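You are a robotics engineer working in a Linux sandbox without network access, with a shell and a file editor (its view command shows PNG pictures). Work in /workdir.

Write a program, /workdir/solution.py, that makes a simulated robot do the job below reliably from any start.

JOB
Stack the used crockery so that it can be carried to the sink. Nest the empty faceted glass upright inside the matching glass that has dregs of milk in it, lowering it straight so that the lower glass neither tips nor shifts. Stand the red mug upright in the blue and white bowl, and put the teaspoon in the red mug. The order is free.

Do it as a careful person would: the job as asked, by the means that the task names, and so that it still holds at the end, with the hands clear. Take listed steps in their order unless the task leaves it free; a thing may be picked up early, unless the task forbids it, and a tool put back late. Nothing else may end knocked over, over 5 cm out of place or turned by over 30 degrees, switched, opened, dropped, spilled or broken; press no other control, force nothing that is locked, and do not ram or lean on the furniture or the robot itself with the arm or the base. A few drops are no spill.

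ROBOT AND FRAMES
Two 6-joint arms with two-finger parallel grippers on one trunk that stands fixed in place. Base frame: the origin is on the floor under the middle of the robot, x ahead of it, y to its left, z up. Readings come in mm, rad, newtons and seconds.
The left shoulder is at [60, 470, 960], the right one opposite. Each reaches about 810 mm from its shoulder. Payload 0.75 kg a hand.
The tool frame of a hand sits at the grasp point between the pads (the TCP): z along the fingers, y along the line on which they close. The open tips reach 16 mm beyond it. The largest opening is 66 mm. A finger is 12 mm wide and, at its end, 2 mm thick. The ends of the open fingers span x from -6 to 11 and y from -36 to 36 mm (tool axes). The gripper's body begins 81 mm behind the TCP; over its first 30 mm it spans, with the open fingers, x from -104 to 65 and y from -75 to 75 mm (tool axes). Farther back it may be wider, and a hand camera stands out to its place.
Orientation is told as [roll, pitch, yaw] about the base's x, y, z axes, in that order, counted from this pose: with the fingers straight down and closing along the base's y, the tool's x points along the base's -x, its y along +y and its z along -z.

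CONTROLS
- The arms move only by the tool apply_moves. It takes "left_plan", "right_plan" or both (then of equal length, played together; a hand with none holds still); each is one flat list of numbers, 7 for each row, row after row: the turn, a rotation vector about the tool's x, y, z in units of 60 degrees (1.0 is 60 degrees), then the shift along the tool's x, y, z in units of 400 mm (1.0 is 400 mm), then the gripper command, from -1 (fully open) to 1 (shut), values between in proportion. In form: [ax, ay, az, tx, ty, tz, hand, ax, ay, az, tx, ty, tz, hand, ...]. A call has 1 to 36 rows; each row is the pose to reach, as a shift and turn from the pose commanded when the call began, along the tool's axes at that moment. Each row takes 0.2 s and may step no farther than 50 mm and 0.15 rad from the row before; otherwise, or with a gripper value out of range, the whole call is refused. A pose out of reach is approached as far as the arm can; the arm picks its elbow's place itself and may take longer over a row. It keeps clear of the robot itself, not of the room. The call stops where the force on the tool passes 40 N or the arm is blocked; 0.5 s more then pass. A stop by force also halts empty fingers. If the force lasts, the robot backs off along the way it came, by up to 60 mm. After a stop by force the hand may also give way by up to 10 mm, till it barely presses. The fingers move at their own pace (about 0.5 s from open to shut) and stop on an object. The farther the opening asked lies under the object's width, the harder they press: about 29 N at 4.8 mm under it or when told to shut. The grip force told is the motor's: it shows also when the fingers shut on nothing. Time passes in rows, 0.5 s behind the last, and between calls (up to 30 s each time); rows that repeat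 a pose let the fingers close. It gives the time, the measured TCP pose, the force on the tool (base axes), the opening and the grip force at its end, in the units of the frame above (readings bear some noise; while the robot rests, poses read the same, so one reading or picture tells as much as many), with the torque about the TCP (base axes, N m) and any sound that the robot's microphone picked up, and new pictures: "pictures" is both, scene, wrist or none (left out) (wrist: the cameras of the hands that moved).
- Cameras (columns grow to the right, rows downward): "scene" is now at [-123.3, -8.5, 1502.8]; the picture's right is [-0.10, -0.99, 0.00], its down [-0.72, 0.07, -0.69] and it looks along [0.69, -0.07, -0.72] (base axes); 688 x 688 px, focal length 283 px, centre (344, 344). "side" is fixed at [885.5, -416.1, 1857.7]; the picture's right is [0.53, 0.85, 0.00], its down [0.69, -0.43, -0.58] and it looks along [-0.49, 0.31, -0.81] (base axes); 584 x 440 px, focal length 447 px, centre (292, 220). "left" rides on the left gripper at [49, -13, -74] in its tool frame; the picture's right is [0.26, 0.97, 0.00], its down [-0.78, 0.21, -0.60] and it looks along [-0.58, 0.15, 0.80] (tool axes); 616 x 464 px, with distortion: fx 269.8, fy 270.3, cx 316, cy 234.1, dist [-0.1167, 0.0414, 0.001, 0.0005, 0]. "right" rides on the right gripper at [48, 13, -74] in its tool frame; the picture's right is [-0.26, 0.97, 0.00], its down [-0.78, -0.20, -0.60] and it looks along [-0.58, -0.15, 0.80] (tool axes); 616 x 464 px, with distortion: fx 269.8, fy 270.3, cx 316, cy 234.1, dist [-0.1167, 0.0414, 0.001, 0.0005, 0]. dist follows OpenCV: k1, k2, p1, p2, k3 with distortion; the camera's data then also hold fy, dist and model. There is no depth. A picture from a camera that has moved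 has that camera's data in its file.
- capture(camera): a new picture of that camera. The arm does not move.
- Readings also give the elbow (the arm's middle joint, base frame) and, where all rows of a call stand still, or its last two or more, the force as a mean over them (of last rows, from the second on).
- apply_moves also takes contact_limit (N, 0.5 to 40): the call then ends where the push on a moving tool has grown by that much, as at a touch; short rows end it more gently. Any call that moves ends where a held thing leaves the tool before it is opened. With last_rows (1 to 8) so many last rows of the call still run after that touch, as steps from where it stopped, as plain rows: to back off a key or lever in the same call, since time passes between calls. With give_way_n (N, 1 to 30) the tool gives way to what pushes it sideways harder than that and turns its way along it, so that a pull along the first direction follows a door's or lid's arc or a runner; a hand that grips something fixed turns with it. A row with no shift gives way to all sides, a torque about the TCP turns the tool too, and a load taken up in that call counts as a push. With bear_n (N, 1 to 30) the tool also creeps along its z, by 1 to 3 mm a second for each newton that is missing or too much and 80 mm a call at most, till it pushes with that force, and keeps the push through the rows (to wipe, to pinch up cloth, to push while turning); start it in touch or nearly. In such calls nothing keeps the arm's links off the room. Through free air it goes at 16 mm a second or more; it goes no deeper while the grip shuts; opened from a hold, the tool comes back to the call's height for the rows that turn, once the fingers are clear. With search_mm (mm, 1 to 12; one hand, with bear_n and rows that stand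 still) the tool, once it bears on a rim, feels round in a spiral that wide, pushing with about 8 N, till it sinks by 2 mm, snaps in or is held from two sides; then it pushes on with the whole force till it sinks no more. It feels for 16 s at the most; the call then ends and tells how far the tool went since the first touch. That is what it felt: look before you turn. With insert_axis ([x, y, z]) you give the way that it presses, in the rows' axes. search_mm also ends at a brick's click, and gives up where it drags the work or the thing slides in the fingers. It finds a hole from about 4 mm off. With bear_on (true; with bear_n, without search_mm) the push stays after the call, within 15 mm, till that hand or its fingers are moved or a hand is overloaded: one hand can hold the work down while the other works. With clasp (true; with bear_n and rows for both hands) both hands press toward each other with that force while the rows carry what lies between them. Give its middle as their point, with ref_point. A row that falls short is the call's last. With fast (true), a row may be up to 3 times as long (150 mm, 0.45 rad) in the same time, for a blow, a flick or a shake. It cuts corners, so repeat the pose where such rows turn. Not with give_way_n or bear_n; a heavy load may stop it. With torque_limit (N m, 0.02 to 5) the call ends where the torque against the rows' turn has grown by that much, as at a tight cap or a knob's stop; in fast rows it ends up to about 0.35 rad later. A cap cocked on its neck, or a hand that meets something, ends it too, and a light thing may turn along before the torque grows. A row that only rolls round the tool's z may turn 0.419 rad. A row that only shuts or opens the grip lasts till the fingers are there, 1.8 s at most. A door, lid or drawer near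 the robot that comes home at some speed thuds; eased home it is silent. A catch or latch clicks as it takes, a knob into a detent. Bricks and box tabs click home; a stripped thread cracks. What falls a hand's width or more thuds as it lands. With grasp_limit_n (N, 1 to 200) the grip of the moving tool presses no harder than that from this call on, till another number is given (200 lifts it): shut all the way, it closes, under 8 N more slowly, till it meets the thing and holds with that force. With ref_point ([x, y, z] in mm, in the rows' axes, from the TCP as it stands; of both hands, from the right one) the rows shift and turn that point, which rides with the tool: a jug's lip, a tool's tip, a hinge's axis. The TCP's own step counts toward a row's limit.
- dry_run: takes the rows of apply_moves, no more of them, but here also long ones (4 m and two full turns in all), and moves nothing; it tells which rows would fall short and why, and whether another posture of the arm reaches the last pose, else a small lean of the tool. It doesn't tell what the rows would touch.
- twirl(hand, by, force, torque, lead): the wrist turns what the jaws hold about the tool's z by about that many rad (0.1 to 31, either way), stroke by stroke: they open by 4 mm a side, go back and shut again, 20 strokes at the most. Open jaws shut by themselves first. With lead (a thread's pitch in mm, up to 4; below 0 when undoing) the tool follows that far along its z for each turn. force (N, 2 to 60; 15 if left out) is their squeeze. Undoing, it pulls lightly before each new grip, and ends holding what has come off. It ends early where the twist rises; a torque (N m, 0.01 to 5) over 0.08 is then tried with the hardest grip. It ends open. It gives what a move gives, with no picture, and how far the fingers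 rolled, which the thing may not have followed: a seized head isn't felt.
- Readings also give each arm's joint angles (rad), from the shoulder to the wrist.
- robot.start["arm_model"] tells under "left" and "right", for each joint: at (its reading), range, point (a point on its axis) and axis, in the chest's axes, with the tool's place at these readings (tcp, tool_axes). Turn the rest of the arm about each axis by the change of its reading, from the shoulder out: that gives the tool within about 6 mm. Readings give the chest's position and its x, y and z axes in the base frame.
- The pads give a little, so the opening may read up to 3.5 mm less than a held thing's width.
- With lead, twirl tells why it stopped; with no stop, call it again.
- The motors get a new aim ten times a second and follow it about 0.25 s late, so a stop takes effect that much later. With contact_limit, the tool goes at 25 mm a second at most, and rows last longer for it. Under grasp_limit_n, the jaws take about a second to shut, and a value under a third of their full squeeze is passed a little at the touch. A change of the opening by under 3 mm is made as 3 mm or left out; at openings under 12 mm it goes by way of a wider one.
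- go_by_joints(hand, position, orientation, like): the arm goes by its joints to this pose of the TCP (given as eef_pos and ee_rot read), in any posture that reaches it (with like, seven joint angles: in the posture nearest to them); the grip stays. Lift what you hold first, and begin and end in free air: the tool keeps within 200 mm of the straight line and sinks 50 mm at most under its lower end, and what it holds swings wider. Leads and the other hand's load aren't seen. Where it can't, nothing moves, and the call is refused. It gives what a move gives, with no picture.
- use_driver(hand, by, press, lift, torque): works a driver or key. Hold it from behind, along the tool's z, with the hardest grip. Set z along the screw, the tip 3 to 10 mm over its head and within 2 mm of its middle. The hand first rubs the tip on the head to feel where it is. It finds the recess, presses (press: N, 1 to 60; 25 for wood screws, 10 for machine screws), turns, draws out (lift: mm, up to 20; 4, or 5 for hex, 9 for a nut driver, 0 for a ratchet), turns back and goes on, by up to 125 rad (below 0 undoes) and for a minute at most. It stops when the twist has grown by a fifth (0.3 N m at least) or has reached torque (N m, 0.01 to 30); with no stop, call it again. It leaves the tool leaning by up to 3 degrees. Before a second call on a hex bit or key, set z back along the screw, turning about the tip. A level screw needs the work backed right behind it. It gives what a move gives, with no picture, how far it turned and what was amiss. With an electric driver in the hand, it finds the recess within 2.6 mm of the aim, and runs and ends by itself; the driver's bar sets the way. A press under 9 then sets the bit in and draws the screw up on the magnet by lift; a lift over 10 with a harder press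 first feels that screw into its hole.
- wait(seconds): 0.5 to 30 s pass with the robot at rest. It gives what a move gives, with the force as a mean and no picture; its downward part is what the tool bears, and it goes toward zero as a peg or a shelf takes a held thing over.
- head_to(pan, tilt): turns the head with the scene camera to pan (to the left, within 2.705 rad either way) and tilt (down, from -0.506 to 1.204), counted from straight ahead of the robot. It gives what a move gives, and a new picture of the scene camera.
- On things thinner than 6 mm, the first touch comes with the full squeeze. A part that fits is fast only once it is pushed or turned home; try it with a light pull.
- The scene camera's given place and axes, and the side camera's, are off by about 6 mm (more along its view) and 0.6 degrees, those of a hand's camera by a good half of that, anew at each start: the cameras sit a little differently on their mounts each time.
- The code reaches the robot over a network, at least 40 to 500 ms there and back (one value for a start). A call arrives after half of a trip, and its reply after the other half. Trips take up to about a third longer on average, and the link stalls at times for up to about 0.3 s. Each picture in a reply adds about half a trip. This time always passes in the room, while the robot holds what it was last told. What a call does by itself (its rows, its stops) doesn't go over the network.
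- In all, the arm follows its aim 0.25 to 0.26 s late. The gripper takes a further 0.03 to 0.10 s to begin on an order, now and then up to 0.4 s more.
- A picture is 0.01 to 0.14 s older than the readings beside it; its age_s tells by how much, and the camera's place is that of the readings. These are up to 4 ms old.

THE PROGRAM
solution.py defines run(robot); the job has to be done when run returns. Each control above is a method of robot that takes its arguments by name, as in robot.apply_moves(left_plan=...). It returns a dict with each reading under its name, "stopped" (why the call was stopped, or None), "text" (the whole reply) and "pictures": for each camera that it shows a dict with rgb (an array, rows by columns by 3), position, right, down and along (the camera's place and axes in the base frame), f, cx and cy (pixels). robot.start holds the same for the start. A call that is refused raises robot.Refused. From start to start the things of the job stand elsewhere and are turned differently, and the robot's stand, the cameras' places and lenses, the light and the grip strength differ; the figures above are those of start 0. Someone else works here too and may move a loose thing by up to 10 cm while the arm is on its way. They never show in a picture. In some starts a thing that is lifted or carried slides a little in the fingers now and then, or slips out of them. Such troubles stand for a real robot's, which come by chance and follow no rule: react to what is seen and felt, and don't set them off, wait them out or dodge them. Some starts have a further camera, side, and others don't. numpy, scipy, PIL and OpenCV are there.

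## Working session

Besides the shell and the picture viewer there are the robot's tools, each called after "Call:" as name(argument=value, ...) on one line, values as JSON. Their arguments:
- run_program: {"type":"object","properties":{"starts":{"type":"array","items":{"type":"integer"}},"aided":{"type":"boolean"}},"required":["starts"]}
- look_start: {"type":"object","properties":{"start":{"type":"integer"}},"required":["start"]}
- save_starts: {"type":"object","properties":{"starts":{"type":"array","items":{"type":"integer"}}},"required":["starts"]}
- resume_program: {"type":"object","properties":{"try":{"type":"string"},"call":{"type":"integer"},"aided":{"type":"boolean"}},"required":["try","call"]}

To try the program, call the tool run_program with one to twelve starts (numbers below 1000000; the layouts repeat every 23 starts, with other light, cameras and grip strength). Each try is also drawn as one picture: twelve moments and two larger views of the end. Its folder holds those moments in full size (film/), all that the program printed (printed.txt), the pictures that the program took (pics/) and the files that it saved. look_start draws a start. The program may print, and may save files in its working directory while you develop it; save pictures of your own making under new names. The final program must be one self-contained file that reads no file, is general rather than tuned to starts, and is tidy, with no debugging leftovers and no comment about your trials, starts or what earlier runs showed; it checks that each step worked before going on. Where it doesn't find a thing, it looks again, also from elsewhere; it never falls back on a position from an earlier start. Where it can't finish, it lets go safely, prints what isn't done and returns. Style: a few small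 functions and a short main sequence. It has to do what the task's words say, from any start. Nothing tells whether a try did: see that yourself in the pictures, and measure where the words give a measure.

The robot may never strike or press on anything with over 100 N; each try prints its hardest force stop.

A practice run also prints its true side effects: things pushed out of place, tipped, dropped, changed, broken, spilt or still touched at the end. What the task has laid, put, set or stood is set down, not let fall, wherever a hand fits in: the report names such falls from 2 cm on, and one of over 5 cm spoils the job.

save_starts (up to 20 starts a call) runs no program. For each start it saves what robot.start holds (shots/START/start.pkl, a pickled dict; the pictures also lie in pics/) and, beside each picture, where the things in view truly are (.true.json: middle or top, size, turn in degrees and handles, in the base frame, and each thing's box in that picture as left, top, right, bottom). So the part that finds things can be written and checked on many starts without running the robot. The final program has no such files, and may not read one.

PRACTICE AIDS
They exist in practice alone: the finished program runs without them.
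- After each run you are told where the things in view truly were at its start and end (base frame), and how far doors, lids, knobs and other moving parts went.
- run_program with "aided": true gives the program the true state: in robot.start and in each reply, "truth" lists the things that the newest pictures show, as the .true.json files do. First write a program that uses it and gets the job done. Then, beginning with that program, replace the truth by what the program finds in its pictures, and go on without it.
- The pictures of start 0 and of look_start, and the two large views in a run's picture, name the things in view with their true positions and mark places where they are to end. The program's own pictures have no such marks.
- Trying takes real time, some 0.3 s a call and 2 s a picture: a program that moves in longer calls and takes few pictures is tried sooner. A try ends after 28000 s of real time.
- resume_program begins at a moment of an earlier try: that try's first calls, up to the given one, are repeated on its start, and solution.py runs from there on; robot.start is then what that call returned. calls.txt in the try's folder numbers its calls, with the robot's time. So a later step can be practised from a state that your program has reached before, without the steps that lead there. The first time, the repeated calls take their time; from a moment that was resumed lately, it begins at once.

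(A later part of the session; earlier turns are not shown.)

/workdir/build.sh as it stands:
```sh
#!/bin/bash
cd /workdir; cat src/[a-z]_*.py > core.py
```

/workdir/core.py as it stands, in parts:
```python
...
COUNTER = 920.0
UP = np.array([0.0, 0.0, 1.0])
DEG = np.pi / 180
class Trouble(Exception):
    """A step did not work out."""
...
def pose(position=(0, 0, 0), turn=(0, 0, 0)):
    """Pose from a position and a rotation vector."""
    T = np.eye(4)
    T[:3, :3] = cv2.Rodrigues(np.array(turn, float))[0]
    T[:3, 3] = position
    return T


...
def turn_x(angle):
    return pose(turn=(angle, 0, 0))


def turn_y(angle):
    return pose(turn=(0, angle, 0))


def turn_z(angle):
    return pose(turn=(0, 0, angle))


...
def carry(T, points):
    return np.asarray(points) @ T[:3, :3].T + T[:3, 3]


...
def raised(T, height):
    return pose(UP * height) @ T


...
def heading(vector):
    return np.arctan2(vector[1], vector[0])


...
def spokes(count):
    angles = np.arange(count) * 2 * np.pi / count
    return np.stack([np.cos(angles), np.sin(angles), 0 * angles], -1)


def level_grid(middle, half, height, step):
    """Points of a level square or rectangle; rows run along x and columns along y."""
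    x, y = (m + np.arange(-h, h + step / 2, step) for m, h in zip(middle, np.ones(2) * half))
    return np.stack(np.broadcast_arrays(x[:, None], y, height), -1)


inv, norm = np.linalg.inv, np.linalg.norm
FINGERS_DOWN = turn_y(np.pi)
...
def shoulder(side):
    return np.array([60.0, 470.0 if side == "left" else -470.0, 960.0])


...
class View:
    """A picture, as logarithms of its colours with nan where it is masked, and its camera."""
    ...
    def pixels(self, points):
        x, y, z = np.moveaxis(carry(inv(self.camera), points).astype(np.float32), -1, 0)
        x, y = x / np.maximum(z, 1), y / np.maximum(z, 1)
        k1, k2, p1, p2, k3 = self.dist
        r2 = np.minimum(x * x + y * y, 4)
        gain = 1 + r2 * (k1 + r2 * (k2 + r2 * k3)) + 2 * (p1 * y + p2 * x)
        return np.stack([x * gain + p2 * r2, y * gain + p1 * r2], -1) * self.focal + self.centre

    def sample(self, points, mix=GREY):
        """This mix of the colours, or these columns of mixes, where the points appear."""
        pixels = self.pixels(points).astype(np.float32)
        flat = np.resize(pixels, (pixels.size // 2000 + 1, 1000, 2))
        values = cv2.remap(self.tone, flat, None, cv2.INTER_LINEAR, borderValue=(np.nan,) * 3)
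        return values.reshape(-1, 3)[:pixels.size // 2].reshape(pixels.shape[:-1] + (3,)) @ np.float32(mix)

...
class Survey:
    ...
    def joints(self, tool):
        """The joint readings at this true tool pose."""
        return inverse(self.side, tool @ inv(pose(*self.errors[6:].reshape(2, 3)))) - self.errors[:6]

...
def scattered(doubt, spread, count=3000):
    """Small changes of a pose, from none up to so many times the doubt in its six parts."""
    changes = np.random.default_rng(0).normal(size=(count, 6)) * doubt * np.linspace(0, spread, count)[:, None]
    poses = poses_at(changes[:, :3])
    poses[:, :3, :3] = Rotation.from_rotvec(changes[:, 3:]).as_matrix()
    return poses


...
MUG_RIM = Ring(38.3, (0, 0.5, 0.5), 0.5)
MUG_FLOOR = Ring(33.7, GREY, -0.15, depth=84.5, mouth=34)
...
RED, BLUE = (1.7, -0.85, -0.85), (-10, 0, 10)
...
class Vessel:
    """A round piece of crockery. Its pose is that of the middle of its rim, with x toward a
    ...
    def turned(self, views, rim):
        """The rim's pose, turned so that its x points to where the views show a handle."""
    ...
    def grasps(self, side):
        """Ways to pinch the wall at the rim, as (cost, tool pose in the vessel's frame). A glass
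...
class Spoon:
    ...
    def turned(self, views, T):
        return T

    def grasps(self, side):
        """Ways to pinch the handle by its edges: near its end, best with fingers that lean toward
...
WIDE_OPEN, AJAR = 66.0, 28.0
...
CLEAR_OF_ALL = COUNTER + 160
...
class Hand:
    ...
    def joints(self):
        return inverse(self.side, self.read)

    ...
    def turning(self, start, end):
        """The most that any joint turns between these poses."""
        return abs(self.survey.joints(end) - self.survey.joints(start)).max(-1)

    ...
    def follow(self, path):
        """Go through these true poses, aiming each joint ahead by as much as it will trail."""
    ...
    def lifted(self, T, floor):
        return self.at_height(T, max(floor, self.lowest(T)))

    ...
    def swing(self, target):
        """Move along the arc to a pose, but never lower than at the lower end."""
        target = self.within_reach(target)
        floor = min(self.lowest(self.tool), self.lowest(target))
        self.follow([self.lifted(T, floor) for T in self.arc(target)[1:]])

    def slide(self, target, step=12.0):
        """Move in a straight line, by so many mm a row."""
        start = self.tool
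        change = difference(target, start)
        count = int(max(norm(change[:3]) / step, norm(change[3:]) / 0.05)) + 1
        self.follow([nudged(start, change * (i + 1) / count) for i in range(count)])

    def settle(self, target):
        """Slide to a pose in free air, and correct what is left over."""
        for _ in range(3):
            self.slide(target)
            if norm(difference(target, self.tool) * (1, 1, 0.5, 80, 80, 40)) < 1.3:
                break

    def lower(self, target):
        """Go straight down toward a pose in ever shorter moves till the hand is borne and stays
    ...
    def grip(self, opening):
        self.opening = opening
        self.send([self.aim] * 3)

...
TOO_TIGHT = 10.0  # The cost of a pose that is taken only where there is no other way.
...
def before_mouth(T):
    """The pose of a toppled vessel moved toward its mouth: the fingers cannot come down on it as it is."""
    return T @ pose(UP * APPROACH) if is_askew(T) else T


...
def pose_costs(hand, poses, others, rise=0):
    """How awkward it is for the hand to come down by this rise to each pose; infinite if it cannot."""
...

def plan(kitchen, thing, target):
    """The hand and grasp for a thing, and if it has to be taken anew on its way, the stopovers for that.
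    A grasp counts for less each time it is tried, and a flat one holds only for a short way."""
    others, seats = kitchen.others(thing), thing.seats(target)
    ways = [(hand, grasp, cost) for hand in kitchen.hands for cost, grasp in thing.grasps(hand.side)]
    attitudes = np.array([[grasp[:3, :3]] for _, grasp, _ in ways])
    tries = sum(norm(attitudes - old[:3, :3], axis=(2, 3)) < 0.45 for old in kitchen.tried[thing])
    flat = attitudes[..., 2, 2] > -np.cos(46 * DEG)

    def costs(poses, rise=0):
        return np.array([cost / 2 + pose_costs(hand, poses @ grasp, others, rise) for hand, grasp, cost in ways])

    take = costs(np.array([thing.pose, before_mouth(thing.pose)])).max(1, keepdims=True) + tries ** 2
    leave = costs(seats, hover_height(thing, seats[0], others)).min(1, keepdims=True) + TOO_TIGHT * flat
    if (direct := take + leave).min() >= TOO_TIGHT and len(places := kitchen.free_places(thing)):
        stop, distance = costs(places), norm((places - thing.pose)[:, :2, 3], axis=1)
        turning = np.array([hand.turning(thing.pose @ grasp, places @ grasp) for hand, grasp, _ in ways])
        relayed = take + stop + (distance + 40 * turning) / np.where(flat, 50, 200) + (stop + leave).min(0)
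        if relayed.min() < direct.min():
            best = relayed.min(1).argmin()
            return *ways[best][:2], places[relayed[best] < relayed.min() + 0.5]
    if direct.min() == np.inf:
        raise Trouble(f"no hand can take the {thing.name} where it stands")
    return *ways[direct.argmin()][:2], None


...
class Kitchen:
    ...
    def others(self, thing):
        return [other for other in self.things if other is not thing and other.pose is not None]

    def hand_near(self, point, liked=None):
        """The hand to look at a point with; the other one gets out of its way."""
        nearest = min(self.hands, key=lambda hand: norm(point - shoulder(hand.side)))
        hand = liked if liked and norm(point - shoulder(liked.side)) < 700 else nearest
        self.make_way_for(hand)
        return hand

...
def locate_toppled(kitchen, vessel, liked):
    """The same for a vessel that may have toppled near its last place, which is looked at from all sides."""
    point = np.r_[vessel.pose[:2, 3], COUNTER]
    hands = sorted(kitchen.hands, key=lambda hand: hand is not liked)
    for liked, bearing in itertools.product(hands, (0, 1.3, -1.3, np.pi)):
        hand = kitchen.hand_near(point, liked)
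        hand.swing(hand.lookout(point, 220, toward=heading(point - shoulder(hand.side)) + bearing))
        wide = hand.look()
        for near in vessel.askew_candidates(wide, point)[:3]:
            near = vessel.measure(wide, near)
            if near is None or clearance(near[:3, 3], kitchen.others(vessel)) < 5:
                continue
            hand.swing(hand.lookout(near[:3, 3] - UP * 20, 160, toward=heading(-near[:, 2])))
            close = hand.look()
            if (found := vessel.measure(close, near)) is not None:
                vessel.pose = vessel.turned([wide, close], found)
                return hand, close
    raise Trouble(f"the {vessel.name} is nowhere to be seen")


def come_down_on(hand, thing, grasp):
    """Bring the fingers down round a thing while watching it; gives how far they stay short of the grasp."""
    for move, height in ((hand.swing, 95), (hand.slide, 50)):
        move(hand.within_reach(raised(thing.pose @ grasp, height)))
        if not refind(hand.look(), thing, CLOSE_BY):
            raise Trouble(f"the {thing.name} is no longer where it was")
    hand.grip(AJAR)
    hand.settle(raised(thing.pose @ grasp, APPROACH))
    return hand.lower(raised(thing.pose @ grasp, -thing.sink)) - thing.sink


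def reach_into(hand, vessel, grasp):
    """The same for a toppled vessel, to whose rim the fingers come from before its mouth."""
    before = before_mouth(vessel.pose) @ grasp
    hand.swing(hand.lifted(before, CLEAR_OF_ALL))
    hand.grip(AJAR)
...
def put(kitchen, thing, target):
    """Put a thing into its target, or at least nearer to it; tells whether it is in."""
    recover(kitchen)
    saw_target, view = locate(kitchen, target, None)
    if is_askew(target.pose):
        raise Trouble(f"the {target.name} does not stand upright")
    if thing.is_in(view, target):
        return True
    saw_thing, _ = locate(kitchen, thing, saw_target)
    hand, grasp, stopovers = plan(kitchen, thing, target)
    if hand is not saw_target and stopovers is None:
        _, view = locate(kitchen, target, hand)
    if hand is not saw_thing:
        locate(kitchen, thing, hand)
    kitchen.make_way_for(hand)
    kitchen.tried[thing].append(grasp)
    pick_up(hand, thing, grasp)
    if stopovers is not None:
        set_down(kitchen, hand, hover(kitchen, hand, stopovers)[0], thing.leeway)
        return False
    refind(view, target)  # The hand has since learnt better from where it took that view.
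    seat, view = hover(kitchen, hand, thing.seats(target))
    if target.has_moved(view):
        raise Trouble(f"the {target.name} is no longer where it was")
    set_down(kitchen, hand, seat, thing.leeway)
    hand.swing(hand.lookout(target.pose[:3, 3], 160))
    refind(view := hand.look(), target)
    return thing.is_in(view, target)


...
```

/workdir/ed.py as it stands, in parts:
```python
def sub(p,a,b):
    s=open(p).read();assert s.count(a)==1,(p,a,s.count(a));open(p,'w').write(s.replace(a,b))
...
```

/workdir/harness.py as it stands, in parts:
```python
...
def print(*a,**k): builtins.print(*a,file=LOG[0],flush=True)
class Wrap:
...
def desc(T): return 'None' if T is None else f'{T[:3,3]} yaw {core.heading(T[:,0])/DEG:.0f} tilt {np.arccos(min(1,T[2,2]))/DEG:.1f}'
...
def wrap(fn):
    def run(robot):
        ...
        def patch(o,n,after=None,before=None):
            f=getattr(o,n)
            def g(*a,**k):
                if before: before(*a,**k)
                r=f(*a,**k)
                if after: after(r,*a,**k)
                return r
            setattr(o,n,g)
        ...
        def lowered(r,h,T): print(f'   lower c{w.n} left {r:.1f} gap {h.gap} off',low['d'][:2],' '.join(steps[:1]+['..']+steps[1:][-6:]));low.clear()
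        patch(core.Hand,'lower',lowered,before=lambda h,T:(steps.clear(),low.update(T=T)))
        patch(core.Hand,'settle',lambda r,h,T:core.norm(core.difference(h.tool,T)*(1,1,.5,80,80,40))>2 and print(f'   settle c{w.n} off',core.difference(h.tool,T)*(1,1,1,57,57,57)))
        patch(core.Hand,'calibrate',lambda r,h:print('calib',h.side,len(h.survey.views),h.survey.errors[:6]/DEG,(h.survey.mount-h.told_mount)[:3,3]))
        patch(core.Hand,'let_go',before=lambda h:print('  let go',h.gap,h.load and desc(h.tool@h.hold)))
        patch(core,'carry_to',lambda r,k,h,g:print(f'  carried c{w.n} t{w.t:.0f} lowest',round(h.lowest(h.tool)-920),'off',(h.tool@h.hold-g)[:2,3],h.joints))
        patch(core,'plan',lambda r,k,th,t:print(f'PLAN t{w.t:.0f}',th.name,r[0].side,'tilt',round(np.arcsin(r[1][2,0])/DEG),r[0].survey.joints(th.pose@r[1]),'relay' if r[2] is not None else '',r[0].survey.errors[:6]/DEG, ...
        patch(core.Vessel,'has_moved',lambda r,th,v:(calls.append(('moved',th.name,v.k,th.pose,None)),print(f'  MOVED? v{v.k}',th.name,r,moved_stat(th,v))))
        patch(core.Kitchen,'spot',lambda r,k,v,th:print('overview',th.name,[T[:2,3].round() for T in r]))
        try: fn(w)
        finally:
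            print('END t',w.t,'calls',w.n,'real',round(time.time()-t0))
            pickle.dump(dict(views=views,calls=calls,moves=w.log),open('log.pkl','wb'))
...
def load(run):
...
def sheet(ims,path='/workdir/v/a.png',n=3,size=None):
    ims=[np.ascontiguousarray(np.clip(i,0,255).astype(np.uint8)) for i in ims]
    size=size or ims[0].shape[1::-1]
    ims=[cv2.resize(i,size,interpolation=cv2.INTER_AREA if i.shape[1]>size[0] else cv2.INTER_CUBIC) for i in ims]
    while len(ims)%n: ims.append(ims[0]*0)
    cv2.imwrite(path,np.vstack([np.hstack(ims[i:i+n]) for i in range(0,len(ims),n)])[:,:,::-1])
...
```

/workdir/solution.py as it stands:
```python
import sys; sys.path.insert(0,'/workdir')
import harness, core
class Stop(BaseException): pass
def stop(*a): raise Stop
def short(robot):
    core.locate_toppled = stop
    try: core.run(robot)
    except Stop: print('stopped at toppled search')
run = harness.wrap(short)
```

View /workdir/v/a.png

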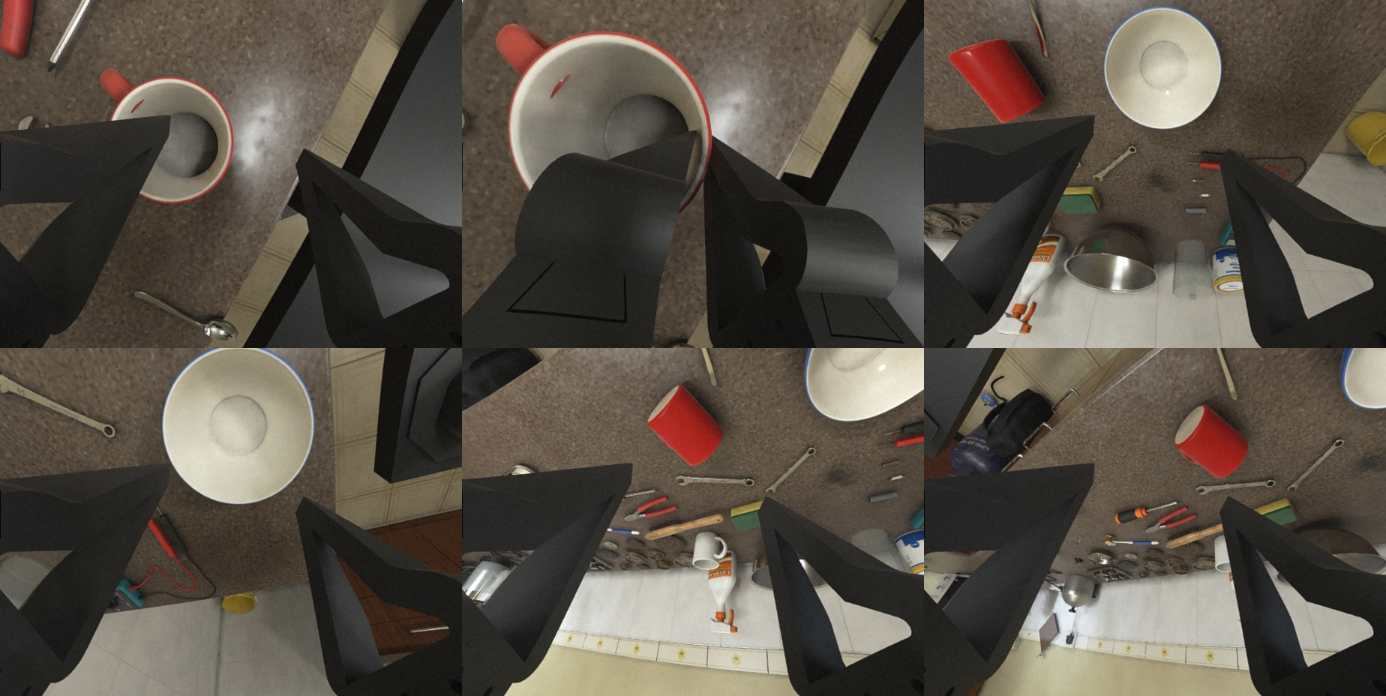

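```bash
cd /workdir && cp core.py solution.py; cat src/c_find.py; sed -n 1,137p src/a_geom.py
```

```text
# ---------------------------------------------------------------- finding things

@dataclass(frozen=True)
class Ring:
    """A circle that shows on a vessel, so deep under the rim: a dark line of some width, or
    else a step in brightness. One behind opaque walls shows only through a mouth of some radius."""
    radius: float
    mix: tuple
    clear: float
    line: float = 0.0
    depth: float = 0.0
    mouth: float = 0.0

    def contrast(self, view, rims, rays, offsets=0.0):
        """How the circle stands out along these rays, with 1 for clearly and nan for hidden."""
        outward = (rims[..., :3, :3] @ rays[..., None])[..., 0]
        points = rims[..., :3, 3] - self.depth * rims[..., :3, 2] + (self.radius + offsets) * outward
        middle = points.reshape(-1, 3).mean(0)
        across = np.cross(np.cross(rims[..., :3, 2], outward), view.camera[:3, 3] - middle)
        width = max(self.line or 1.2, (1.6 if self.line else 1.2) * view.pixel_size(middle))
        across *= width / norm(across, axis=-1, keepdims=True)
        steps = (-1, -0.25, 0.25, 1) if self.line else (-1, 1)
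        inner, *on, outer = view.sample(np.array([points + s * across for s in steps]), self.mix)
        contrast = (np.minimum(inner, outer) - sum(on) / 2 if self.line else inner - outer) / self.clear
        if self.mouth:
            eye = view.camera[:3, 3] - rims[..., :3, 3]
            height = (eye * rims[..., :3, 2]).sum(-1, keepdims=True)
            entry = eye + (points - view.camera[:3, 3]) * height / (height + self.depth)
            contrast = np.where(norm(entry, axis=-1) < self.mouth, contrast, np.nan)
        return contrast

    def score(self, view, rims):
        """The share of the circle that stands out, for each of these poses of the rim."""
        total = seen = 0
        for spoke in spokes(36):
            contrast = self.contrast(view, rims, spoke)
            total, seen = total + np.nan_to_num(np.clip(contrast, -0.3, 1)), seen + np.isfinite(contrast)
        return total / np.maximum(seen, 18)

    def trace(self, view, rim, reach):
        """Spots within reach of the circle at which it stands out, and how many were looked for."""
        rays, offsets = spokes(90), np.linspace(-reach, reach, 33)
        contrast = cv2.GaussianBlur(self.contrast(view, rim, rays[:, None], offsets[:, None]), (9, 1), 0)
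        seen, peak = np.isfinite(contrast).all(1), np.nan_to_num(contrast).argmax(1)
        found = seen & (np.nan_to_num(contrast).max(1) > 0.4) & (peak > 0) & (peak < 32)
        return carry(rim, rays * (self.radius + offsets[peak, None]) - UP * self.depth)[found], seen.sum()

    def misses(self, view, rim, spots):
        """By how much the lines of sight to these spots miss the circle."""
        back = pose(UP * self.depth) @ inv(rim)
        eye = carry(back, view.camera[:3, 3])
        lines = carry(back, spots) - eye
        return norm(eye - lines * eye[2] / lines[:, 2:], axis=1) - self.radius


def fit_rim(view, rings, rim, doubt):
    """The pose near rim at which the rings fit best, given how far each of its six parts may
    be off, and the share that agrees with it of what shows of the first ring, or of the first two."""
    noise, share = max(1.0, view.pixel_size(rim[:3, 3])), np.zeros(6)

    def moved(share):
        return rim @ pose(*(share * doubt).reshape(2, 3))

    for reach in (4, 2.5, 2):
        traces = [ring.trace(view, moved(share), reach * noise) for ring in rings]

        def misfit(share):
            return np.concatenate([ring.misses(view, moved(share), spots) / noise
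                                   for ring, (spots, _) in zip(rings, traces)] + [2 * share])

        share = least_squares(misfit, share, loss="soft_l1").x
    hits, tries = np.cumsum([((abs(ring.misses(view, moved(share), spots)) < 1.5 * noise).sum(), looked_for)
                             for ring, (spots, looked_for) in zip(rings[:2], traces)], 0).T
    return moved(share), max(hits / np.maximum(tries, 30))


def scattered(doubt, spread, count=3000):
    """Small changes of a pose, from none up to so many times the doubt in its six parts."""
    changes = np.random.default_rng(0).normal(size=(count, 6)) * doubt * np.linspace(0, spread, count)[:, None]
    poses = poses_at(changes[:, :3])
    poses[:, :3, :3] = Rotation.from_rotvec(changes[:, 3:]).as_matrix()
    return poses


GLASS_RIM = Ring(40.4, GREY, 0.17, line=3.0)
GLASS_LEDGE = Ring(36.0, GREY, 0.17, line=2.2, depth=22)
GLASS_FLOOR = Ring(27.3, GREY, 0.15, line=2.0, depth=80)
MILK = Ring(27.0, GREY, 0.5)
MUG_RIM = Ring(38.3, (0, 0.5, 0.5), 0.5)
MUG_FLOOR = Ring(33.7, GREY, -0.15, depth=84.5, mouth=34)
BOWL_RIM = Ring(74.0, (1, 0, 0), 0.5)
RED, BLUE = (1.7, -0.85, -0.85), (-10, 0, 10)
MILK_LEVEL = COUNTER + 17


def peaks(score, poses, apart, count=12):
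    """The highest local peaks of a map of scores, each with its pose."""
    tops = score >= cv2.dilate(score, np.ones((2 * apart + 1,) * 2))
    return sorted(zip(score[tops], poses[tops]), key=lambda peak: -peak[0])[:count]


def spoon_edges():
    """Points on the outlines of the spoon's handle and of its bowl, each with its way outward."""
    x, turn = np.r_[-69, -68.3, -66.5, np.linspace(-63, 19, 13)], np.linspace(2.7, 0, 16)
    half = np.interp(x, (-69, -68.3, -66.5, -63, -50, 10), (0, 2, 3.6, 4.3, 4.1, 2.2))
    x, half = np.array([x, 47 + 23 * np.cos(turn)]), np.array([half, 14.3 * np.sin(turn)])
    points = np.stack([x, half, np.interp(x, (-70, -50, 15, 30, 70), (2.5, 3.5, 13, 10, 9))], -1)
    out = np.cross(UP, np.gradient(points, axis=1))
    out /= norm(out, axis=-1, keepdims=True)
    return [np.concatenate([part, part * (1, -1, 1)], 1) for part in (points, out)]


def sharpness(view, poses, edges, clear, unseen):
    """How much of each of these outlines shows as a change of colour, for each pose of their thing."""
    points, out = edges
    width = max(0.7, view.pixel_size(poses[0, :3, 3]))
    inside, outside = (view.sample((points + side * width * out) @ poses[:, None, :3, :3].swapaxes(2, 3)
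                                   + poses[:, None, None, :3, 3], np.eye(3)) for side in (-1, 1))
    return np.nan_to_num(np.minimum(norm(outside - inside, axis=-1) / clear, 1), nan=unseen).mean(-1)


def oddness(view, points, step):
    """From 0 to 1, how unlike the counter round it each point of a level grid looks."""
    colours = view.sample(points, np.array([GREY, (-3, 3, 0), (0, 2, -2)]).T)
    seen = np.isfinite(colours).all(-1)
    colours = np.nan_to_num(colours - np.ma.median(np.ma.masked_invalid(colours), 1, keepdims=True).filled(0))
    around = cv2.medianBlur(np.clip(128 + 80 * colours, 0, 255).astype(np.uint8), int(25 / step) * 2 + 1)
    odd = norm(cv2.GaussianBlur(colours, (0, 0), 1.2 / step) - (around - 127.5) / 80, axis=-1)
    return np.where(seen, np.clip(odd / np.median(odd[seen]) / 3 - 0.4, 0, 1), 0.15).astype(np.float32)


def match_spoon(view, middle, reach):
    """Poses round a point at which something like a handle and a bowl lies, the likeliest first."""
    step, half = max(1.5, 0.6 * view.pixel_size(middle)), 100
    points = level_grid(middle, np.add(reach, half), COUNTER, step)
    odd, size, eye = oddness(view, points, step), int(half / step), view.camera[:3, 3] - middle
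    scores = []
    for turn in turns(5):
        score = 1
        for edge, out, depths in zip(*spoon_edges(), ((-2.5, -2), (-9, -5, -2))):
            kernel = np.zeros((2 * size + 1,) * 2, np.float32)
            for offset, weight in [(depth, 1 / len(depths)) for depth in depths] + [(5, -0.5), (7, -0.5)]:
                spots = eye + (carry(turn, edge + offset * out) - eye) * eye[2] / (eye[2] - edge[:, 2:])
                cells = np.clip(np.rint(spots[:, :2].T / step).astype(int), -size, size) + size
                np.add.at(kernel, tuple(cells), weight)
            score = score * np.maximum(cv2.filter2D(odd, -1, kernel), 0)[size:-size, size:-size]
        scores.append(score)
    poses = poses_at(points[size:-size, size:-size]) @ turns(5)[np.argmax(scores, 0)]
    return peaks(np.max(scores, 0), poses, int(40 / step))


def find_edge(view):
    """Where the counter begins: its front is lighter than the cupboard under it."""
    points = level_grid((350, 0), (200, 300), COUNTER - 38, 3)
    rows = np.ma.median(np.ma.masked_invalid(view.sample(points, (0, 0.5, 0.5))), 1)
    return points[(rows[2:] - rows[:-2]).argmax() + 1, 0, 0]
"""Stack the used crockery: glass into glass, mug into bowl, teaspoon into mug.

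The head camera finds the things roughly. Each hand then works by its own camera, whose true
pose it gets from the grain of the counter, because the arms' readings are some degrees off.
Lengths are in mm, angles in rad, and poses are 4x4 matrices in the base frame.
"""
import itertools
from dataclasses import dataclass

import cv2
import numpy as np
from scipy.optimize import least_squares
from scipy.spatial.transform import Rotation

COUNTER = 920.0
UP = np.array([0.0, 0.0, 1.0])
DEG = np.pi / 180


class Trouble(Exception):
    """A step did not work out."""


# ---------------------------------------------------------------- geometry

def pose(position=(0, 0, 0), turn=(0, 0, 0)):
    """Pose from a position and a rotation vector."""
    T = np.eye(4)
    T[:3, :3] = cv2.Rodrigues(np.array(turn, float))[0]
    T[:3, 3] = position
    return T


def poses_at(points):
    poses = np.tile(np.eye(4), points.shape[:-1] + (1, 1))
    poses[..., :3, 3] = points
    return poses


def turn_x(angle):
    return pose(turn=(angle, 0, 0))


def turn_y(angle):
    return pose(turn=(0, angle, 0))


def turn_z(angle):
    return pose(turn=(0, 0, angle))


def turns(degrees):
    """Turns about z all the way round, so many degrees apart."""
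    return np.array([turn_z(angle * DEG) for angle in range(0, 360, degrees)])


def turn_of(T):
    return Rotation.from_matrix(T[:3, :3]).as_rotvec()


def carry(T, points):
    return np.asarray(points) @ T[:3, :3].T + T[:3, 3]


def nudged(T, change):
    """T shifted by change[:3] and turned about its own origin by change[3:] (base axes)."""
    out = pose(turn=change[3:]) @ T
    out[:3, 3] = T[:3, 3] + change[:3]
    return out


def raised(T, height):
    return pose(UP * height) @ T


def difference(T, base):
    """The change that nudges base to T."""
    return np.r_[T[:3, 3] - base[:3, 3], turn_of(T @ inv(base))]


def heading(vector):
    return np.arctan2(vector[1], vector[0])


def is_askew(T):
    return T[2, 2] < np.cos(14 * DEG)


def spokes(count):
    angles = np.arange(count) * 2 * np.pi / count
    return np.stack([np.cos(angles), np.sin(angles), 0 * angles], -1)


def level_grid(middle, half, height, step):
    """Points of a level square or rectangle; rows run along x and columns along y."""
    x, y = (m + np.arange(-h, h + step / 2, step) for m, h in zip(middle, np.ones(2) * half))
    return np.stack(np.broadcast_arrays(x[:, None], y, height), -1)


inv, norm = np.linalg.inv, np.linalg.norm
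FINGERS_DOWN = turn_y(np.pi)


# ---------------------------------------------------------------- arm

UPPER_ARM, FOREARM, WRIST_TO_TCP, ELBOW_OFFSET = 305.9, 300.0, 200.0, 0.1974
WRIST_REACH = 577.0
JOINT_LOW = np.array([-2.0, -1.2, 0.8, -2.9, 0.2, -2.95])
JOINT_HIGH = np.array([2.0, 1.15, 2.75, 2.9, 2.12, 2.95])


def shoulder(side):
    return np.array([60.0, 470.0 if side == "left" else -470.0, 960.0])


def wrist(side, T):
    """Where the wrist is at this tool pose, seen from the shoulder."""
    return T[..., :3, 3] - WRIST_TO_TCP * T[..., :3, 2] - shoulder(side)


def forward(side, joints):
    """Tool pose at six joint angles, counted as on the right arm."""
    pan, lift, elbow, roll, pitch, spin = joints
    return (pose(shoulder(side)) @ turn_z(pan) @ turn_y(lift + ELBOW_OFFSET) @ pose(UP * UPPER_ARM)
            @ turn_y(elbow - ELBOW_OFFSET) @ pose(UP * FOREARM)
            @ turn_z(roll) @ turn_y(pitch) @ turn_z(spin) @ pose(UP * WRIST_TO_TCP))


def inverse(side, T):
    """Joint angles for a tool pose, or for each in a list; beyond its reach the arm comes out straight."""
    x, y, z = wrist(side, T).T
    cosine = (x * x + y * y + z * z - UPPER_ARM ** 2 - FOREARM ** 2) / (2 * UPPER_ARM * FOREARM)
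    pan, bend = np.arctan2(y, x), np.arccos(np.clip(cosine, -1, 1))
    lift = np.arctan2(np.hypot(x, y), z) - np.arctan2(FOREARM * np.sin(bend), UPPER_ARM + FOREARM * cosine)
    M = (Rotation.from_euler("ZY", np.transpose([pan, lift + bend])).inv().as_matrix() @ T[..., :3, :3]).T
    return np.transpose([pan, lift - ELBOW_OFFSET, bend + ELBOW_OFFSET, np.arctan2(M[2, 1], M[2, 0]),
                         np.arccos(np.clip(M[2, 2], -1, 1)), np.arctan2(M[1, 2], -M[0, 2])])
```

```bash
cd /workdir && sed -n 1,100p src/b_view.py; cat dev_resume.py; cat dev_lay.py; cat ed.py; cat sh.sh
```

```text
# ---------------------------------------------------------------- pictures

GREY = (1 / 3, 1 / 3, 1 / 3)


class View:
    """A picture, as logarithms of its colours with nan where it is masked, and its camera."""

    def __init__(self, picture):
        self.tone = np.log(picture["rgb"].astype(np.float32) + 10)
        self.focal = np.array([picture["f"], picture.get("fy", picture["f"])])
        self.centre = np.array([picture["cx"], picture["cy"]]) - 0.5
        self.dist = picture.get("dist", np.zeros(5))
        self.camera = pose(picture["position"])
        axes = np.array([picture["right"], picture["down"], picture["along"]]).T
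        self.camera[:3, :3] = Rotation.from_matrix(axes).as_matrix()

    def pixels(self, points):
        x, y, z = np.moveaxis(carry(inv(self.camera), points).astype(np.float32), -1, 0)
        x, y = x / np.maximum(z, 1), y / np.maximum(z, 1)
        k1, k2, p1, p2, k3 = self.dist
        r2 = np.minimum(x * x + y * y, 4)
        gain = 1 + r2 * (k1 + r2 * (k2 + r2 * k3)) + 2 * (p1 * y + p2 * x)
        return np.stack([x * gain + p2 * r2, y * gain + p1 * r2], -1) * self.focal + self.centre

    def sample(self, points, mix=GREY):
        """This mix of the colours, or these columns of mixes, where the points appear."""
        pixels = self.pixels(points).astype(np.float32)
        flat = np.resize(pixels, (pixels.size // 2000 + 1, 1000, 2))
        values = cv2.remap(self.tone, flat, None, cv2.INTER_LINEAR, borderValue=(np.nan,) * 3)
        return values.reshape(-1, 3)[:pixels.size // 2].reshape(pixels.shape[:-1] + (3,)) @ np.float32(mix)

    def pixel_size(self, point):
        return norm(point - self.camera[:3, 3]) / self.focal[0]

    def behind(self, point, height):
        """Where the line of sight through a point has this height."""
        sight = point - self.camera[:3, 3]
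        return point + sight * (height - point[2]) / sight[2]

    def hide(self, points):
        """Mask what lies within the outline of these points."""
        cv2.fillConvexPoly(self.tone, cv2.convexHull(self.pixels(points).astype(np.int32)), (np.nan,) * 3)


def finger_points(gap, slack=0.0, step=6.0):
    """Corners of cuts through both fingers in the tool frame: (finger, cut, corner, xyz)."""
    back = np.arange(-slack, 72, step)
    cuts = [[(3.5 + edge * (5 + flare * b + slack), gap / 2 + thick * b + out, 16 - b)
             for flare, thick, out in ((0.36, 0.08, -slack), (0.2, 0.5, 2 + slack))
             for edge in (-1, 1)] for b in back]
    return np.array([cuts, np.multiply(cuts, (1, -1, 1))])


def hand_view(picture, tool, mount, gap):
    """A hand camera's view with the tool at this pose, and the fingers masked."""
    view = View(picture)
    view.camera = tool @ mount
    for finger in finger_points(gap, slack=1.5):
        for near, far in zip(finger, finger[1:]):
            view.hide(carry(tool, np.r_[near, far]))
    return view


def calibrate_mount(pictures, mount):
    """The camera's true pose on the hand, from the outline of the wide open fingertips."""
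    corners = np.array([(-11.9, 36.5, -12.4), (-1.5, 33.2, 16), (8.8, 33.2, 16), (9, 34.5, 16),
                        (12.2, 46.6, -5.2)])
    edges = [(corners[0], corners[1], (-1, -1, 0)), (corners[1], corners[2], (0, -1, 0)),
             (corners[3], corners[4], (1, 0, 0))]
    outline = np.array([[(a + (b - a) * t + np.multiply(out, s)) * (1, side, 1)
                         for a, b, out in edges for t in np.linspace(0.1, 0.9, 8) for side in (1, -1)]
                        for s in (-0.6, 0.6)])
    views = [View(picture) for picture in pictures]
    for view in views:
        view.camera = mount
    best = np.zeros(3)
    for step, count in ((1.0, 11), (0.25, 5)):
        shifts = best + step * np.array(list(itertools.product(range(-count, count + 1), repeat=3)))
        score = 0
        for view in views:
            inside, outside = view.sample(outline[:, None] - shifts[:, None], np.eye(3))
            score = score + np.minimum(np.nan_to_num(norm(outside - inside, axis=-1)), 0.4).mean(1)
        best = shifts[np.argmax(score)]
    return pose(best) @ mount


def grain(view, points):
    """The counter's fine grain at a grid of points, and where it can be seen."""
    grey = view.sample(points)
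    seen = cv2.erode(np.isfinite(grey).astype(np.uint8), np.ones((7, 7)))
    grey = np.nan_to_num(grey, nan=4.5)
    detail = cv2.GaussianBlur(grey, (0, 0), 0.8) - cv2.GaussianBlur(grey, (0, 0), 3.0)
    return np.clip(detail, -0.08, 0.08), seen


def match_grain(a, b, edge, reach, patch=11):
    """Spots of the counter that both views show, as rays in the frames of their cameras."""
import sys; sys.path.insert(0,'/workdir')
import harness, core
from core import *
def job(robot):
    start = dict(robot.wait(seconds=0.5))
    start['pictures'] = {s: robot.capture(camera=s)['pictures'][s] for s in ('left', 'right')}
    robot.start = start
    side = min(('left', 'right'), key=lambda s: start[s + '_eef_pos'][2])
    name = 'red mug' if side == 'left' else 'empty glass'
    bearings = Kitchen.get_bearings
    def get_bearings(k):
        for h in k.hands: h.slide(raised(h.tool, 40))
        r = bearings(k)
        t = next(t for t in k.things if t.name == name)
        t.pose = pose((*start[side + '_eef_pos'][:2], COUNTER + t.height)); harness.print('LOST', name, t.pose[:3, 3])
        return r
    Kitchen.get_bearings = get_bearings
    core.run(robot)
run = harness.wrap(job)
import sys; sys.path.insert(0,'/workdir')
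import harness, core
from core import *
def lay(kitchen, thing, target, rng):
    locate(kitchen, target, None); locate(kitchen, thing, None)
    others = kitchen.others(thing); p0 = thing.pose
    ways = [(h, g) for h in kitchen.hands for c, g in thing.grasps(h.side) if abs(g[2,0]) < .7 and abs(g[2,0]) > .45]
    ways = [(h, g) for h, g in ways if pose_costs(h, (p0 @ g)[None], others)[0] < 10]
    lean = thing.lying * DEG; z = COUNTER + (thing.ring.radius + 1.3) * np.sin(lean)
    for _ in range(3000):
        c = (target.pose[:2,3] + p0[:2,3]) / 2 + rng.normal(size=2) * 60
        roll = rng.choice([-62, 62]) * DEG if thing.handle else rng.uniform(-3, 3)
        T = pose((*c, z)) @ turn_z(rng.uniform(0, 6.283)) @ turn_y(lean) @ pose((0, 0, 45)) @ turn_z(roll); T[2,3] = z
        O = carry(T, thing.outline())
        if O[:,0].min() < kitchen.edge + 30 or O[:,0].max() > kitchen.edge + 250 or clearance(O * (1,1,0), others).min() < 20: continue
        ok = [(h, g) for h, g in ways if pose_costs(h, np.array([T @ g, before_mouth(T) @ g]), others).max() < 3]
        if ok: break
    else: harness.print('LAY impossible'); return True
    hand, g = ok[rng.integers(len(ok))]
    locate(kitchen, thing, hand); kitchen.make_way_for(hand)
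    pick_up(hand, thing, g); carry_to(kitchen, hand, T); hand.look()
    hand.settle(raised(T @ inv(hand.hold), 20)); hand.lower(raised(T @ inv(hand.hold), -8))
    hand.let_go(); hand.slide(pose(T[:3,2] * 35) @ hand.tool, 5); withdraw(hand)
    thing.pose = pose((*(carry(T, (0,0,-45))[:2] + rng.normal(size=2) * 35), COUNTER + thing.height))
    harness.print('LAID', thing.name, T[:3,3], 'mouth', round(heading(T[:,2]) / DEG))
    return True
def job(robot):
    glass = Vessel("empty glass", (GLASS_RIM, GLASS_LEDGE, GLASS_FLOOR), (90, 117), pinch=21, depth=-3, lying=78)
    milk_glass = Vessel("glass with milk", (GLASS_RIM, GLASS_LEDGE), (90,), milk=True)
    mug = Vessel("red mug", (MUG_RIM, MUG_FLOOR), (95, 109), tint=RED, handle=True, pinch=27, depth=14)
    bowl = Vessel("bowl", (BOWL_RIM,), (68,), tint=BLUE)
    kitchen = Kitchen(robot, [bowl, mug, milk_glass, glass, Spoon()])
    persist(2, kitchen.get_bearings)
    rng = np.random.default_rng(int(robot.start['pictures']['scene']['rgb'].sum()))
    for thing, target in ((glass, milk_glass), (mug, bowl)):
        persist(1, lay, kitchen, thing, target, rng)
        if not persist(3, put, kitchen, thing, target): core.print('NOT DONE', thing.name)
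    persist(3, step_back, kitchen)
run = harness.wrap(job)
def sub(p,a,b):
    s=open(p).read();assert s.count(a)==1,(p,a,s.count(a));open(p,'w').write(s.replace(a,b))
A,B,C,D,E,F,G=['/workdir/src/'+n+'.py' for n in('a_geom','b_view','c_find','d_things','e_hand','f_plan','g_job')]
#!/bin/bash
# sh.sh RUN pattern : condensed log
sed -n "/$2/,\$p" /workdir/runs/$1/log.txt | grep -E "LAID|PLAN|Trouble|HELD|tilt [1-9][0-9]\.[0-9] d|STOP|settle|lower|carried|IS_IN.*True|^ v.*None.*err \[ *-?[0-9.]+ +-?[0-9.]+ +-[34][0-9]" | sed 's/  */ /g' | cut -c1-${4:-170} | head -${3:-50}
```

```bash
cd /workdir
python3 - <<'E'
from ed import *
sub(D,'''    def score(self, view, rims):
        return sum(ring.score(view, rims) for ring in self.rings)
''','''    def seen_from_behind(self, view, middle):
        """The pose of a tinted vessel that lies with its mouth away from the camera, or None."""
        points = level_grid(middle, 150, COUNTER + self.lying_level, 3)
        tinted = cv2.blur(np.float32(view.sample(points, self.tint) > 1), (23, 23))
        middle = points.reshape(-1, 3)[tinted.argmax()]
        away = rest = pose(middle) @ turn_z(heading(middle - view.camera[:3, 3]))
        lying = turn_y(np.pi / 2) @ pose(UP * self.height / 2)
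        wall = spokes(24) * (self.ring.radius + 1) - UP * np.linspace(1, self.height - 1, 6)[:, None, None]
        for spread in (1.5, 0.5, 0.2):
            rests = rest @ scattered((12, 12, 0, 0, 0, 40 * DEG), spread)
            rims = rests @ lying
            shown = ((carry_all(inv(rims), view.camera[:3, 3])[:, None, None] - wall) * wall)[..., :2].sum(-1) > 0
            shares = ((view.sample(carry_all(rims, wall), self.tint) > 1) & shown).sum((1, 2)) / shown.sum((1, 2))
            rest = rests[shares.argmax()]
        self.debug = shares.max(), rest[:3, 0] @ away[:3, 0]
        return rest @ lying if shares.max() > 0.8 and rest[:3, 0] @ away[:3, 0] > 0.5 else None

    def score(self, view, rims):
        return sum(ring.score(view, rims) for ring in self.rings)
''')
sub(A,'''def nudged(T, change):''','''def carry_all(poses, points):
    """The points as each of these poses carries them."""
    return np.einsum("nij,...j->n...i", poses[:, :3], np.insert(points, 3, 1, axis=-1))


def nudged(T, change):''')
E
./build.sh
cat > t74.py <<'E'
import json,glob
from harness import *
from core import *
mug = Vessel("red mug", (MUG_RIM, MUG_FLOOR), (95, 109), tint=RED, handle=True, pinch=27, depth=14)
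ims=[]
for n in sys.argv[2:]:
    f=f'runs/{sys.argv[1]}/pics/{n}'
    j=json.load(open(f+'.json'));j['rgb']=cv2.imread(f+'.png')[:,:,::-1]
    v=View(j);t=time.time();T=mug.seen_from_behind(v,np.array([480,230,920.]));print(n,desc(T),T is not None and round(heading(T[:,2])/DEG),mug.debug,time.time()-t)
    im=j['rgb'].copy()
    if T is not None:
        for d,c in((0,(0,255,0)),(95,(0,0,255))):
            for u in v.pixels(carry(T,spokes(24)*39-UP*d)): cv2.circle(im,tuple(np.clip(u,-99,999).astype(int)),2,c,-1)
    ims.append(im)
sheet(ims,size=(462,348))
E
python3 t74.py 028_start210 145_left 150_left 154_left 156_left 124_left 168_left
```

```text
145_left [491.7 145.1 959.3] yaw -60 tilt 90.0 -60 (np.float64(0.8484848484848485), np.float64(0.9939342045457823)) 0.16625165939331055
150_left [518.3 182.6 959.3] yaw 21 tilt 90.0 21 (np.float64(0.9393939393939394), np.float64(0.5964737343817319)) 0.1440572738647461
154_left None False (np.float64(0.0), np.float64(0.9999999999999999)) 0.15466046333312988
156_left [521.9 184.  959.3] yaw 23 tilt 90.0 23 (np.float64(0.9848484848484849), np.float64(0.8077425674419819)) 0.155242919921875
124_left None False (np.float64(0.11666666666666667), np.float64(0.8471194812894669)) 0.1500241756439209
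168_left None False (np.float64(0.0), np.float64(1.0)) 0.1612861156463623
```

View /workdir/v/a.png

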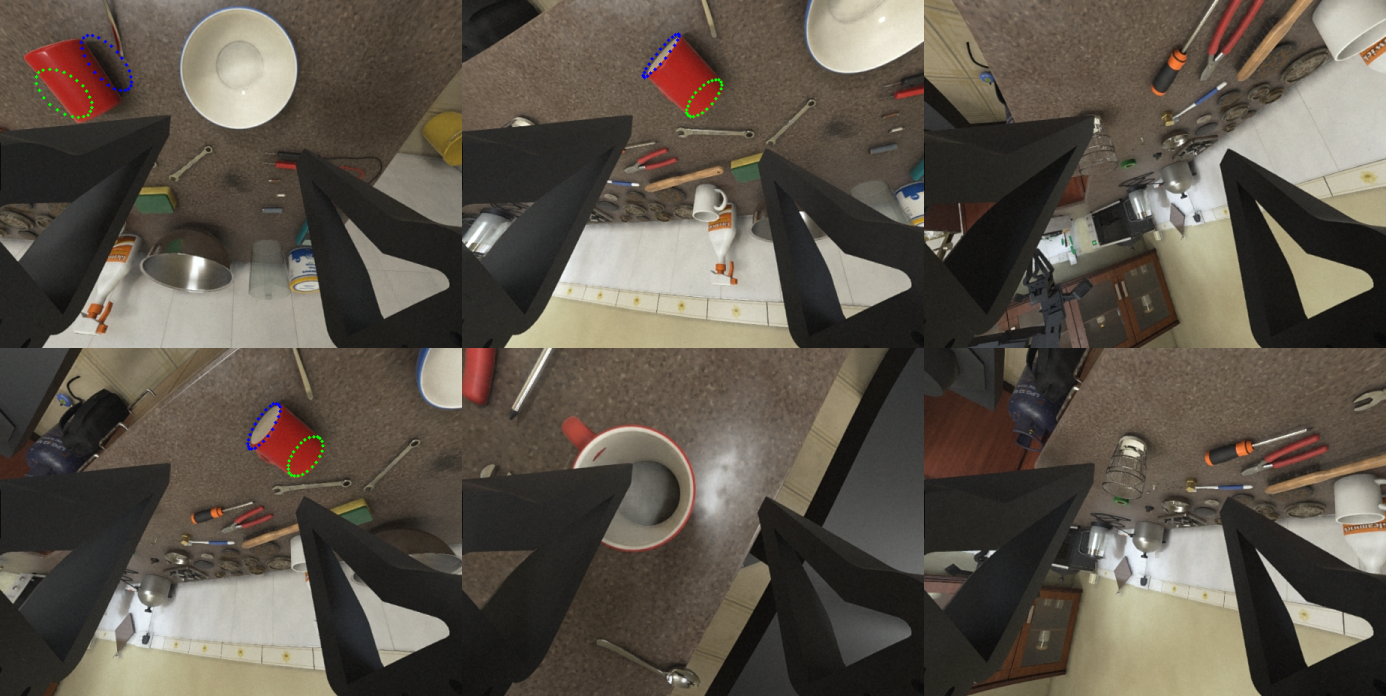

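```bash
cd /workdir && python3 - <<'E'
from ed import *
sub(D,'''        away = rest = pose(middle) @ turn_z(heading(middle - view.camera[:3, 3]))
        lying = turn_y(np.pi / 2) @ pose(UP * self.height / 2)
        wall = spokes(24) * (self.ring.radius + 1) - UP * np.linspace(1, self.height - 1, 6)[:, None, None]
        for spread in (1.5, 0.5, 0.2):
            rests = rest @ scattered((12, 12, 0, 0, 0, 40 * DEG), spread)
            rims = rests @ lying
            shown = ((carry_all(inv(rims), view.camera[:3, 3])[:, None, None] - wall) * wall)[..., :2].sum(-1) > 0
            shares = ((view.sample(carry_all(rims, wall), self.tint) > 1) & shown).sum((1, 2)) / shown.sum((1, 2))
            rest = rests[shares.argmax()]
        self.debug = shares.max(), rest[:3, 0] @ away[:3, 0]
        return rest @ lying if shares.max() > 0.8 and rest[:3, 0] @ away[:3, 0] > 0.5 else None
''','''        rest = pose(middle) @ turn_z(heading(middle - view.camera[:3, 3]))
        lying = turn_y(np.pi / 2) @ pose(UP * self.height / 2)
        wall = np.concatenate([spokes(24) * self.ring.radius - UP * depth for depth in range(0, self.height, 18)])
        for spread in (2, 0.5, 0.15):
            rests = rest @ scattered((8, 8, 0, 0, 0, 50 * DEG), spread)
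            eyes = carry_all(inv(rests @ lying), view.camera[:3, 3])
            shown = (eyes[:, :2] @ wall[:, :2].T > self.ring.radius ** 2) & (eyes[:, 2:] < 0)
            tinted = view.sample(carry_all(rests @ lying, wall), self.tint) > 1
            shares = (tinted & shown).sum(1) / np.maximum(shown.sum(1), 1)
            rest, eye = rests[shares.argmax()], eyes[shares.argmax()]
        self.debug = shares.max(), eye
        return rest @ lying if shares.max() > 0.9 and eye[2] < -1.3 * self.height else None
''')
sub(F,'''def plan(kitchen, thing, target):''','''def lies_out_of_reach(kitchen, thing):
    """Whether a thing lies on its side so that no hand can come at its rim."""
    return thing.pose[2, 2] < np.cos(68 * DEG) and all(
        pose_costs(hand, before_mouth(thing.pose) @ [grasp for _, grasp in thing.grasps(hand.side)],
                   kitchen.others(thing)).min() >= TOO_TIGHT for hand in kitchen.hands)


def way_round(hand, vessel, others):
    """The tool poses by which fingers astride a lying vessel turn its mouth toward the shoulder."""
    rest = pose(carry(vessel.pose, -UP * vessel.height / 2)) @ turn_z(heading(vessel.pose[:, 2]))
    turn = np.clip(heading(carry(inv(rest), shoulder(hand.side))), -1.5, 1.5)
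    rests = rest @ [turn_z(angle) for angle in np.linspace(0, turn, 20)]
    ways = [rests @ turn_x(roll * DEG) @ turn_z(facing) @ FINGERS_DOWN @ turn_y(lean * DEG) @ pose((-3.5, 0, -30))
            for roll, lean, facing in itertools.product(range(-30, 31, 10), range(-40, 41, 10), (0, np.pi))]
    costs = [pose_costs(hand, way, others).max() + 5 * way[0, 2, 2] + hand.turning(way[:-1], way[1:]).sum()
             for way in ways]
    if min(costs) == np.inf:
        raise Trouble(f"the {hand.side} hand cannot turn the {vessel.name} where it lies")
    return ways[np.argmin(costs)]


def plan(kitchen, thing, target):''')
sub(G,'''                vessel.pose = vessel.turned([wide, close], found)
                return hand, close
    raise Trouble(f"the {vessel.name} is nowhere to be seen")
''','''                vessel.pose = vessel.turned([wide, close], found)
                return hand, close
        if vessel.opaque and (found := vessel.seen_from_behind(wide, point)) is not None:
            vessel.pose = vessel.turned([wide], found)
            return hand, wide
    raise Trouble(f"the {vessel.name} is nowhere to be seen")


def swivel(kitchen, vessel):
    """Turn a lying vessel on the spot, by a grip across its top."""
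    hand = kitchen.hand_near(vessel.pose[:3, 3])
    way = way_round(hand, vessel, kitchen.others(vessel))
    hand.swing(hand.lifted(way[0], CLEAR_OF_ALL))
    hand.settle(raised(way[0], 40))
    height = hand.lower(way[0])
    hand.grip(WIDE_OPEN - 10)
    hand.follow(raised(way, height))
    hand.grip(WIDE_OPEN)
    hand.slide(hand.lifted(hand.tool, CLEAR_OF_ALL))
''')
sub(G,'''    hand, grasp, stopovers = plan(kitchen, thing, target)
''','''    if lies_out_of_reach(kitchen, thing):
        swivel(kitchen, thing)
        return False
    hand, grasp, stopovers = plan(kitchen, thing, target)
''')
sub('harness.py',"        patch(core.Kitchen,'spot'","""        if hasattr(core,'swivel'):
            patch(core.Vessel,'seen_from_behind',lambda r,th,v,m:print(f' v{v.k} c{w.n} BEHIND',th.name,desc(r),r is not None and round(core.heading(r[:,2])/DEG),getattr(th,'debug',''),[(t['centre'],t['yaw'],t['tilt']) for t in w.now if t['name']=='mug']))
            patch(core,'way_round',lambda r,h,th,o:print(f'SWIVEL c{w.n}',th.name,h.side,'z',r[0][:3,2]*10,r[-1][:3,2]*10,h.survey.joints(r[0]),h.survey.joints(r[-1])))
        patch(core.Kitchen,'spot'""")
E
./build.sh; python3 t74.py 028_start210 145_left 150_left 154_left 156_left 124_left 168_left; sed -i 's/side = min((.left., .right.), key=lambda s: start\[s + ._eef_pos.\]\[2\])/side = min(("left", "right"), key=lambda s: start[s + "_eef_pos"][2])/' dev_resume.py; cp dev_resume.py solution.py
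```

```text
145_left None False (np.float64(0.9242424242424242), array([-301.2,  255.2,  -59. ])) 0.14744257926940918
150_left [516.3 180.2 959.3] yaw 18 tilt 90.0 18 (np.float64(0.9696969696969697), array([-296.8,  139.3, -153.8])) 0.1200246810913086
154_left None False (np.float64(0.0), array([-217.8,    0. , -122.6])) 0.12875843048095703
156_left [523.9 184.6 959.3] yaw 22 tilt 90.0 22 (np.float64(1.0), array([-296.1,  129.7, -217.6])) 0.12939047813415527
124_left None False (np.float64(0.09090909090909091), array([-185.6,   52.7,  -78.2])) 0.12114119529724121
168_left None False (np.float64(0.0), array([-233.3,    0. ,  -99.2])) 0.1255335807800293
```

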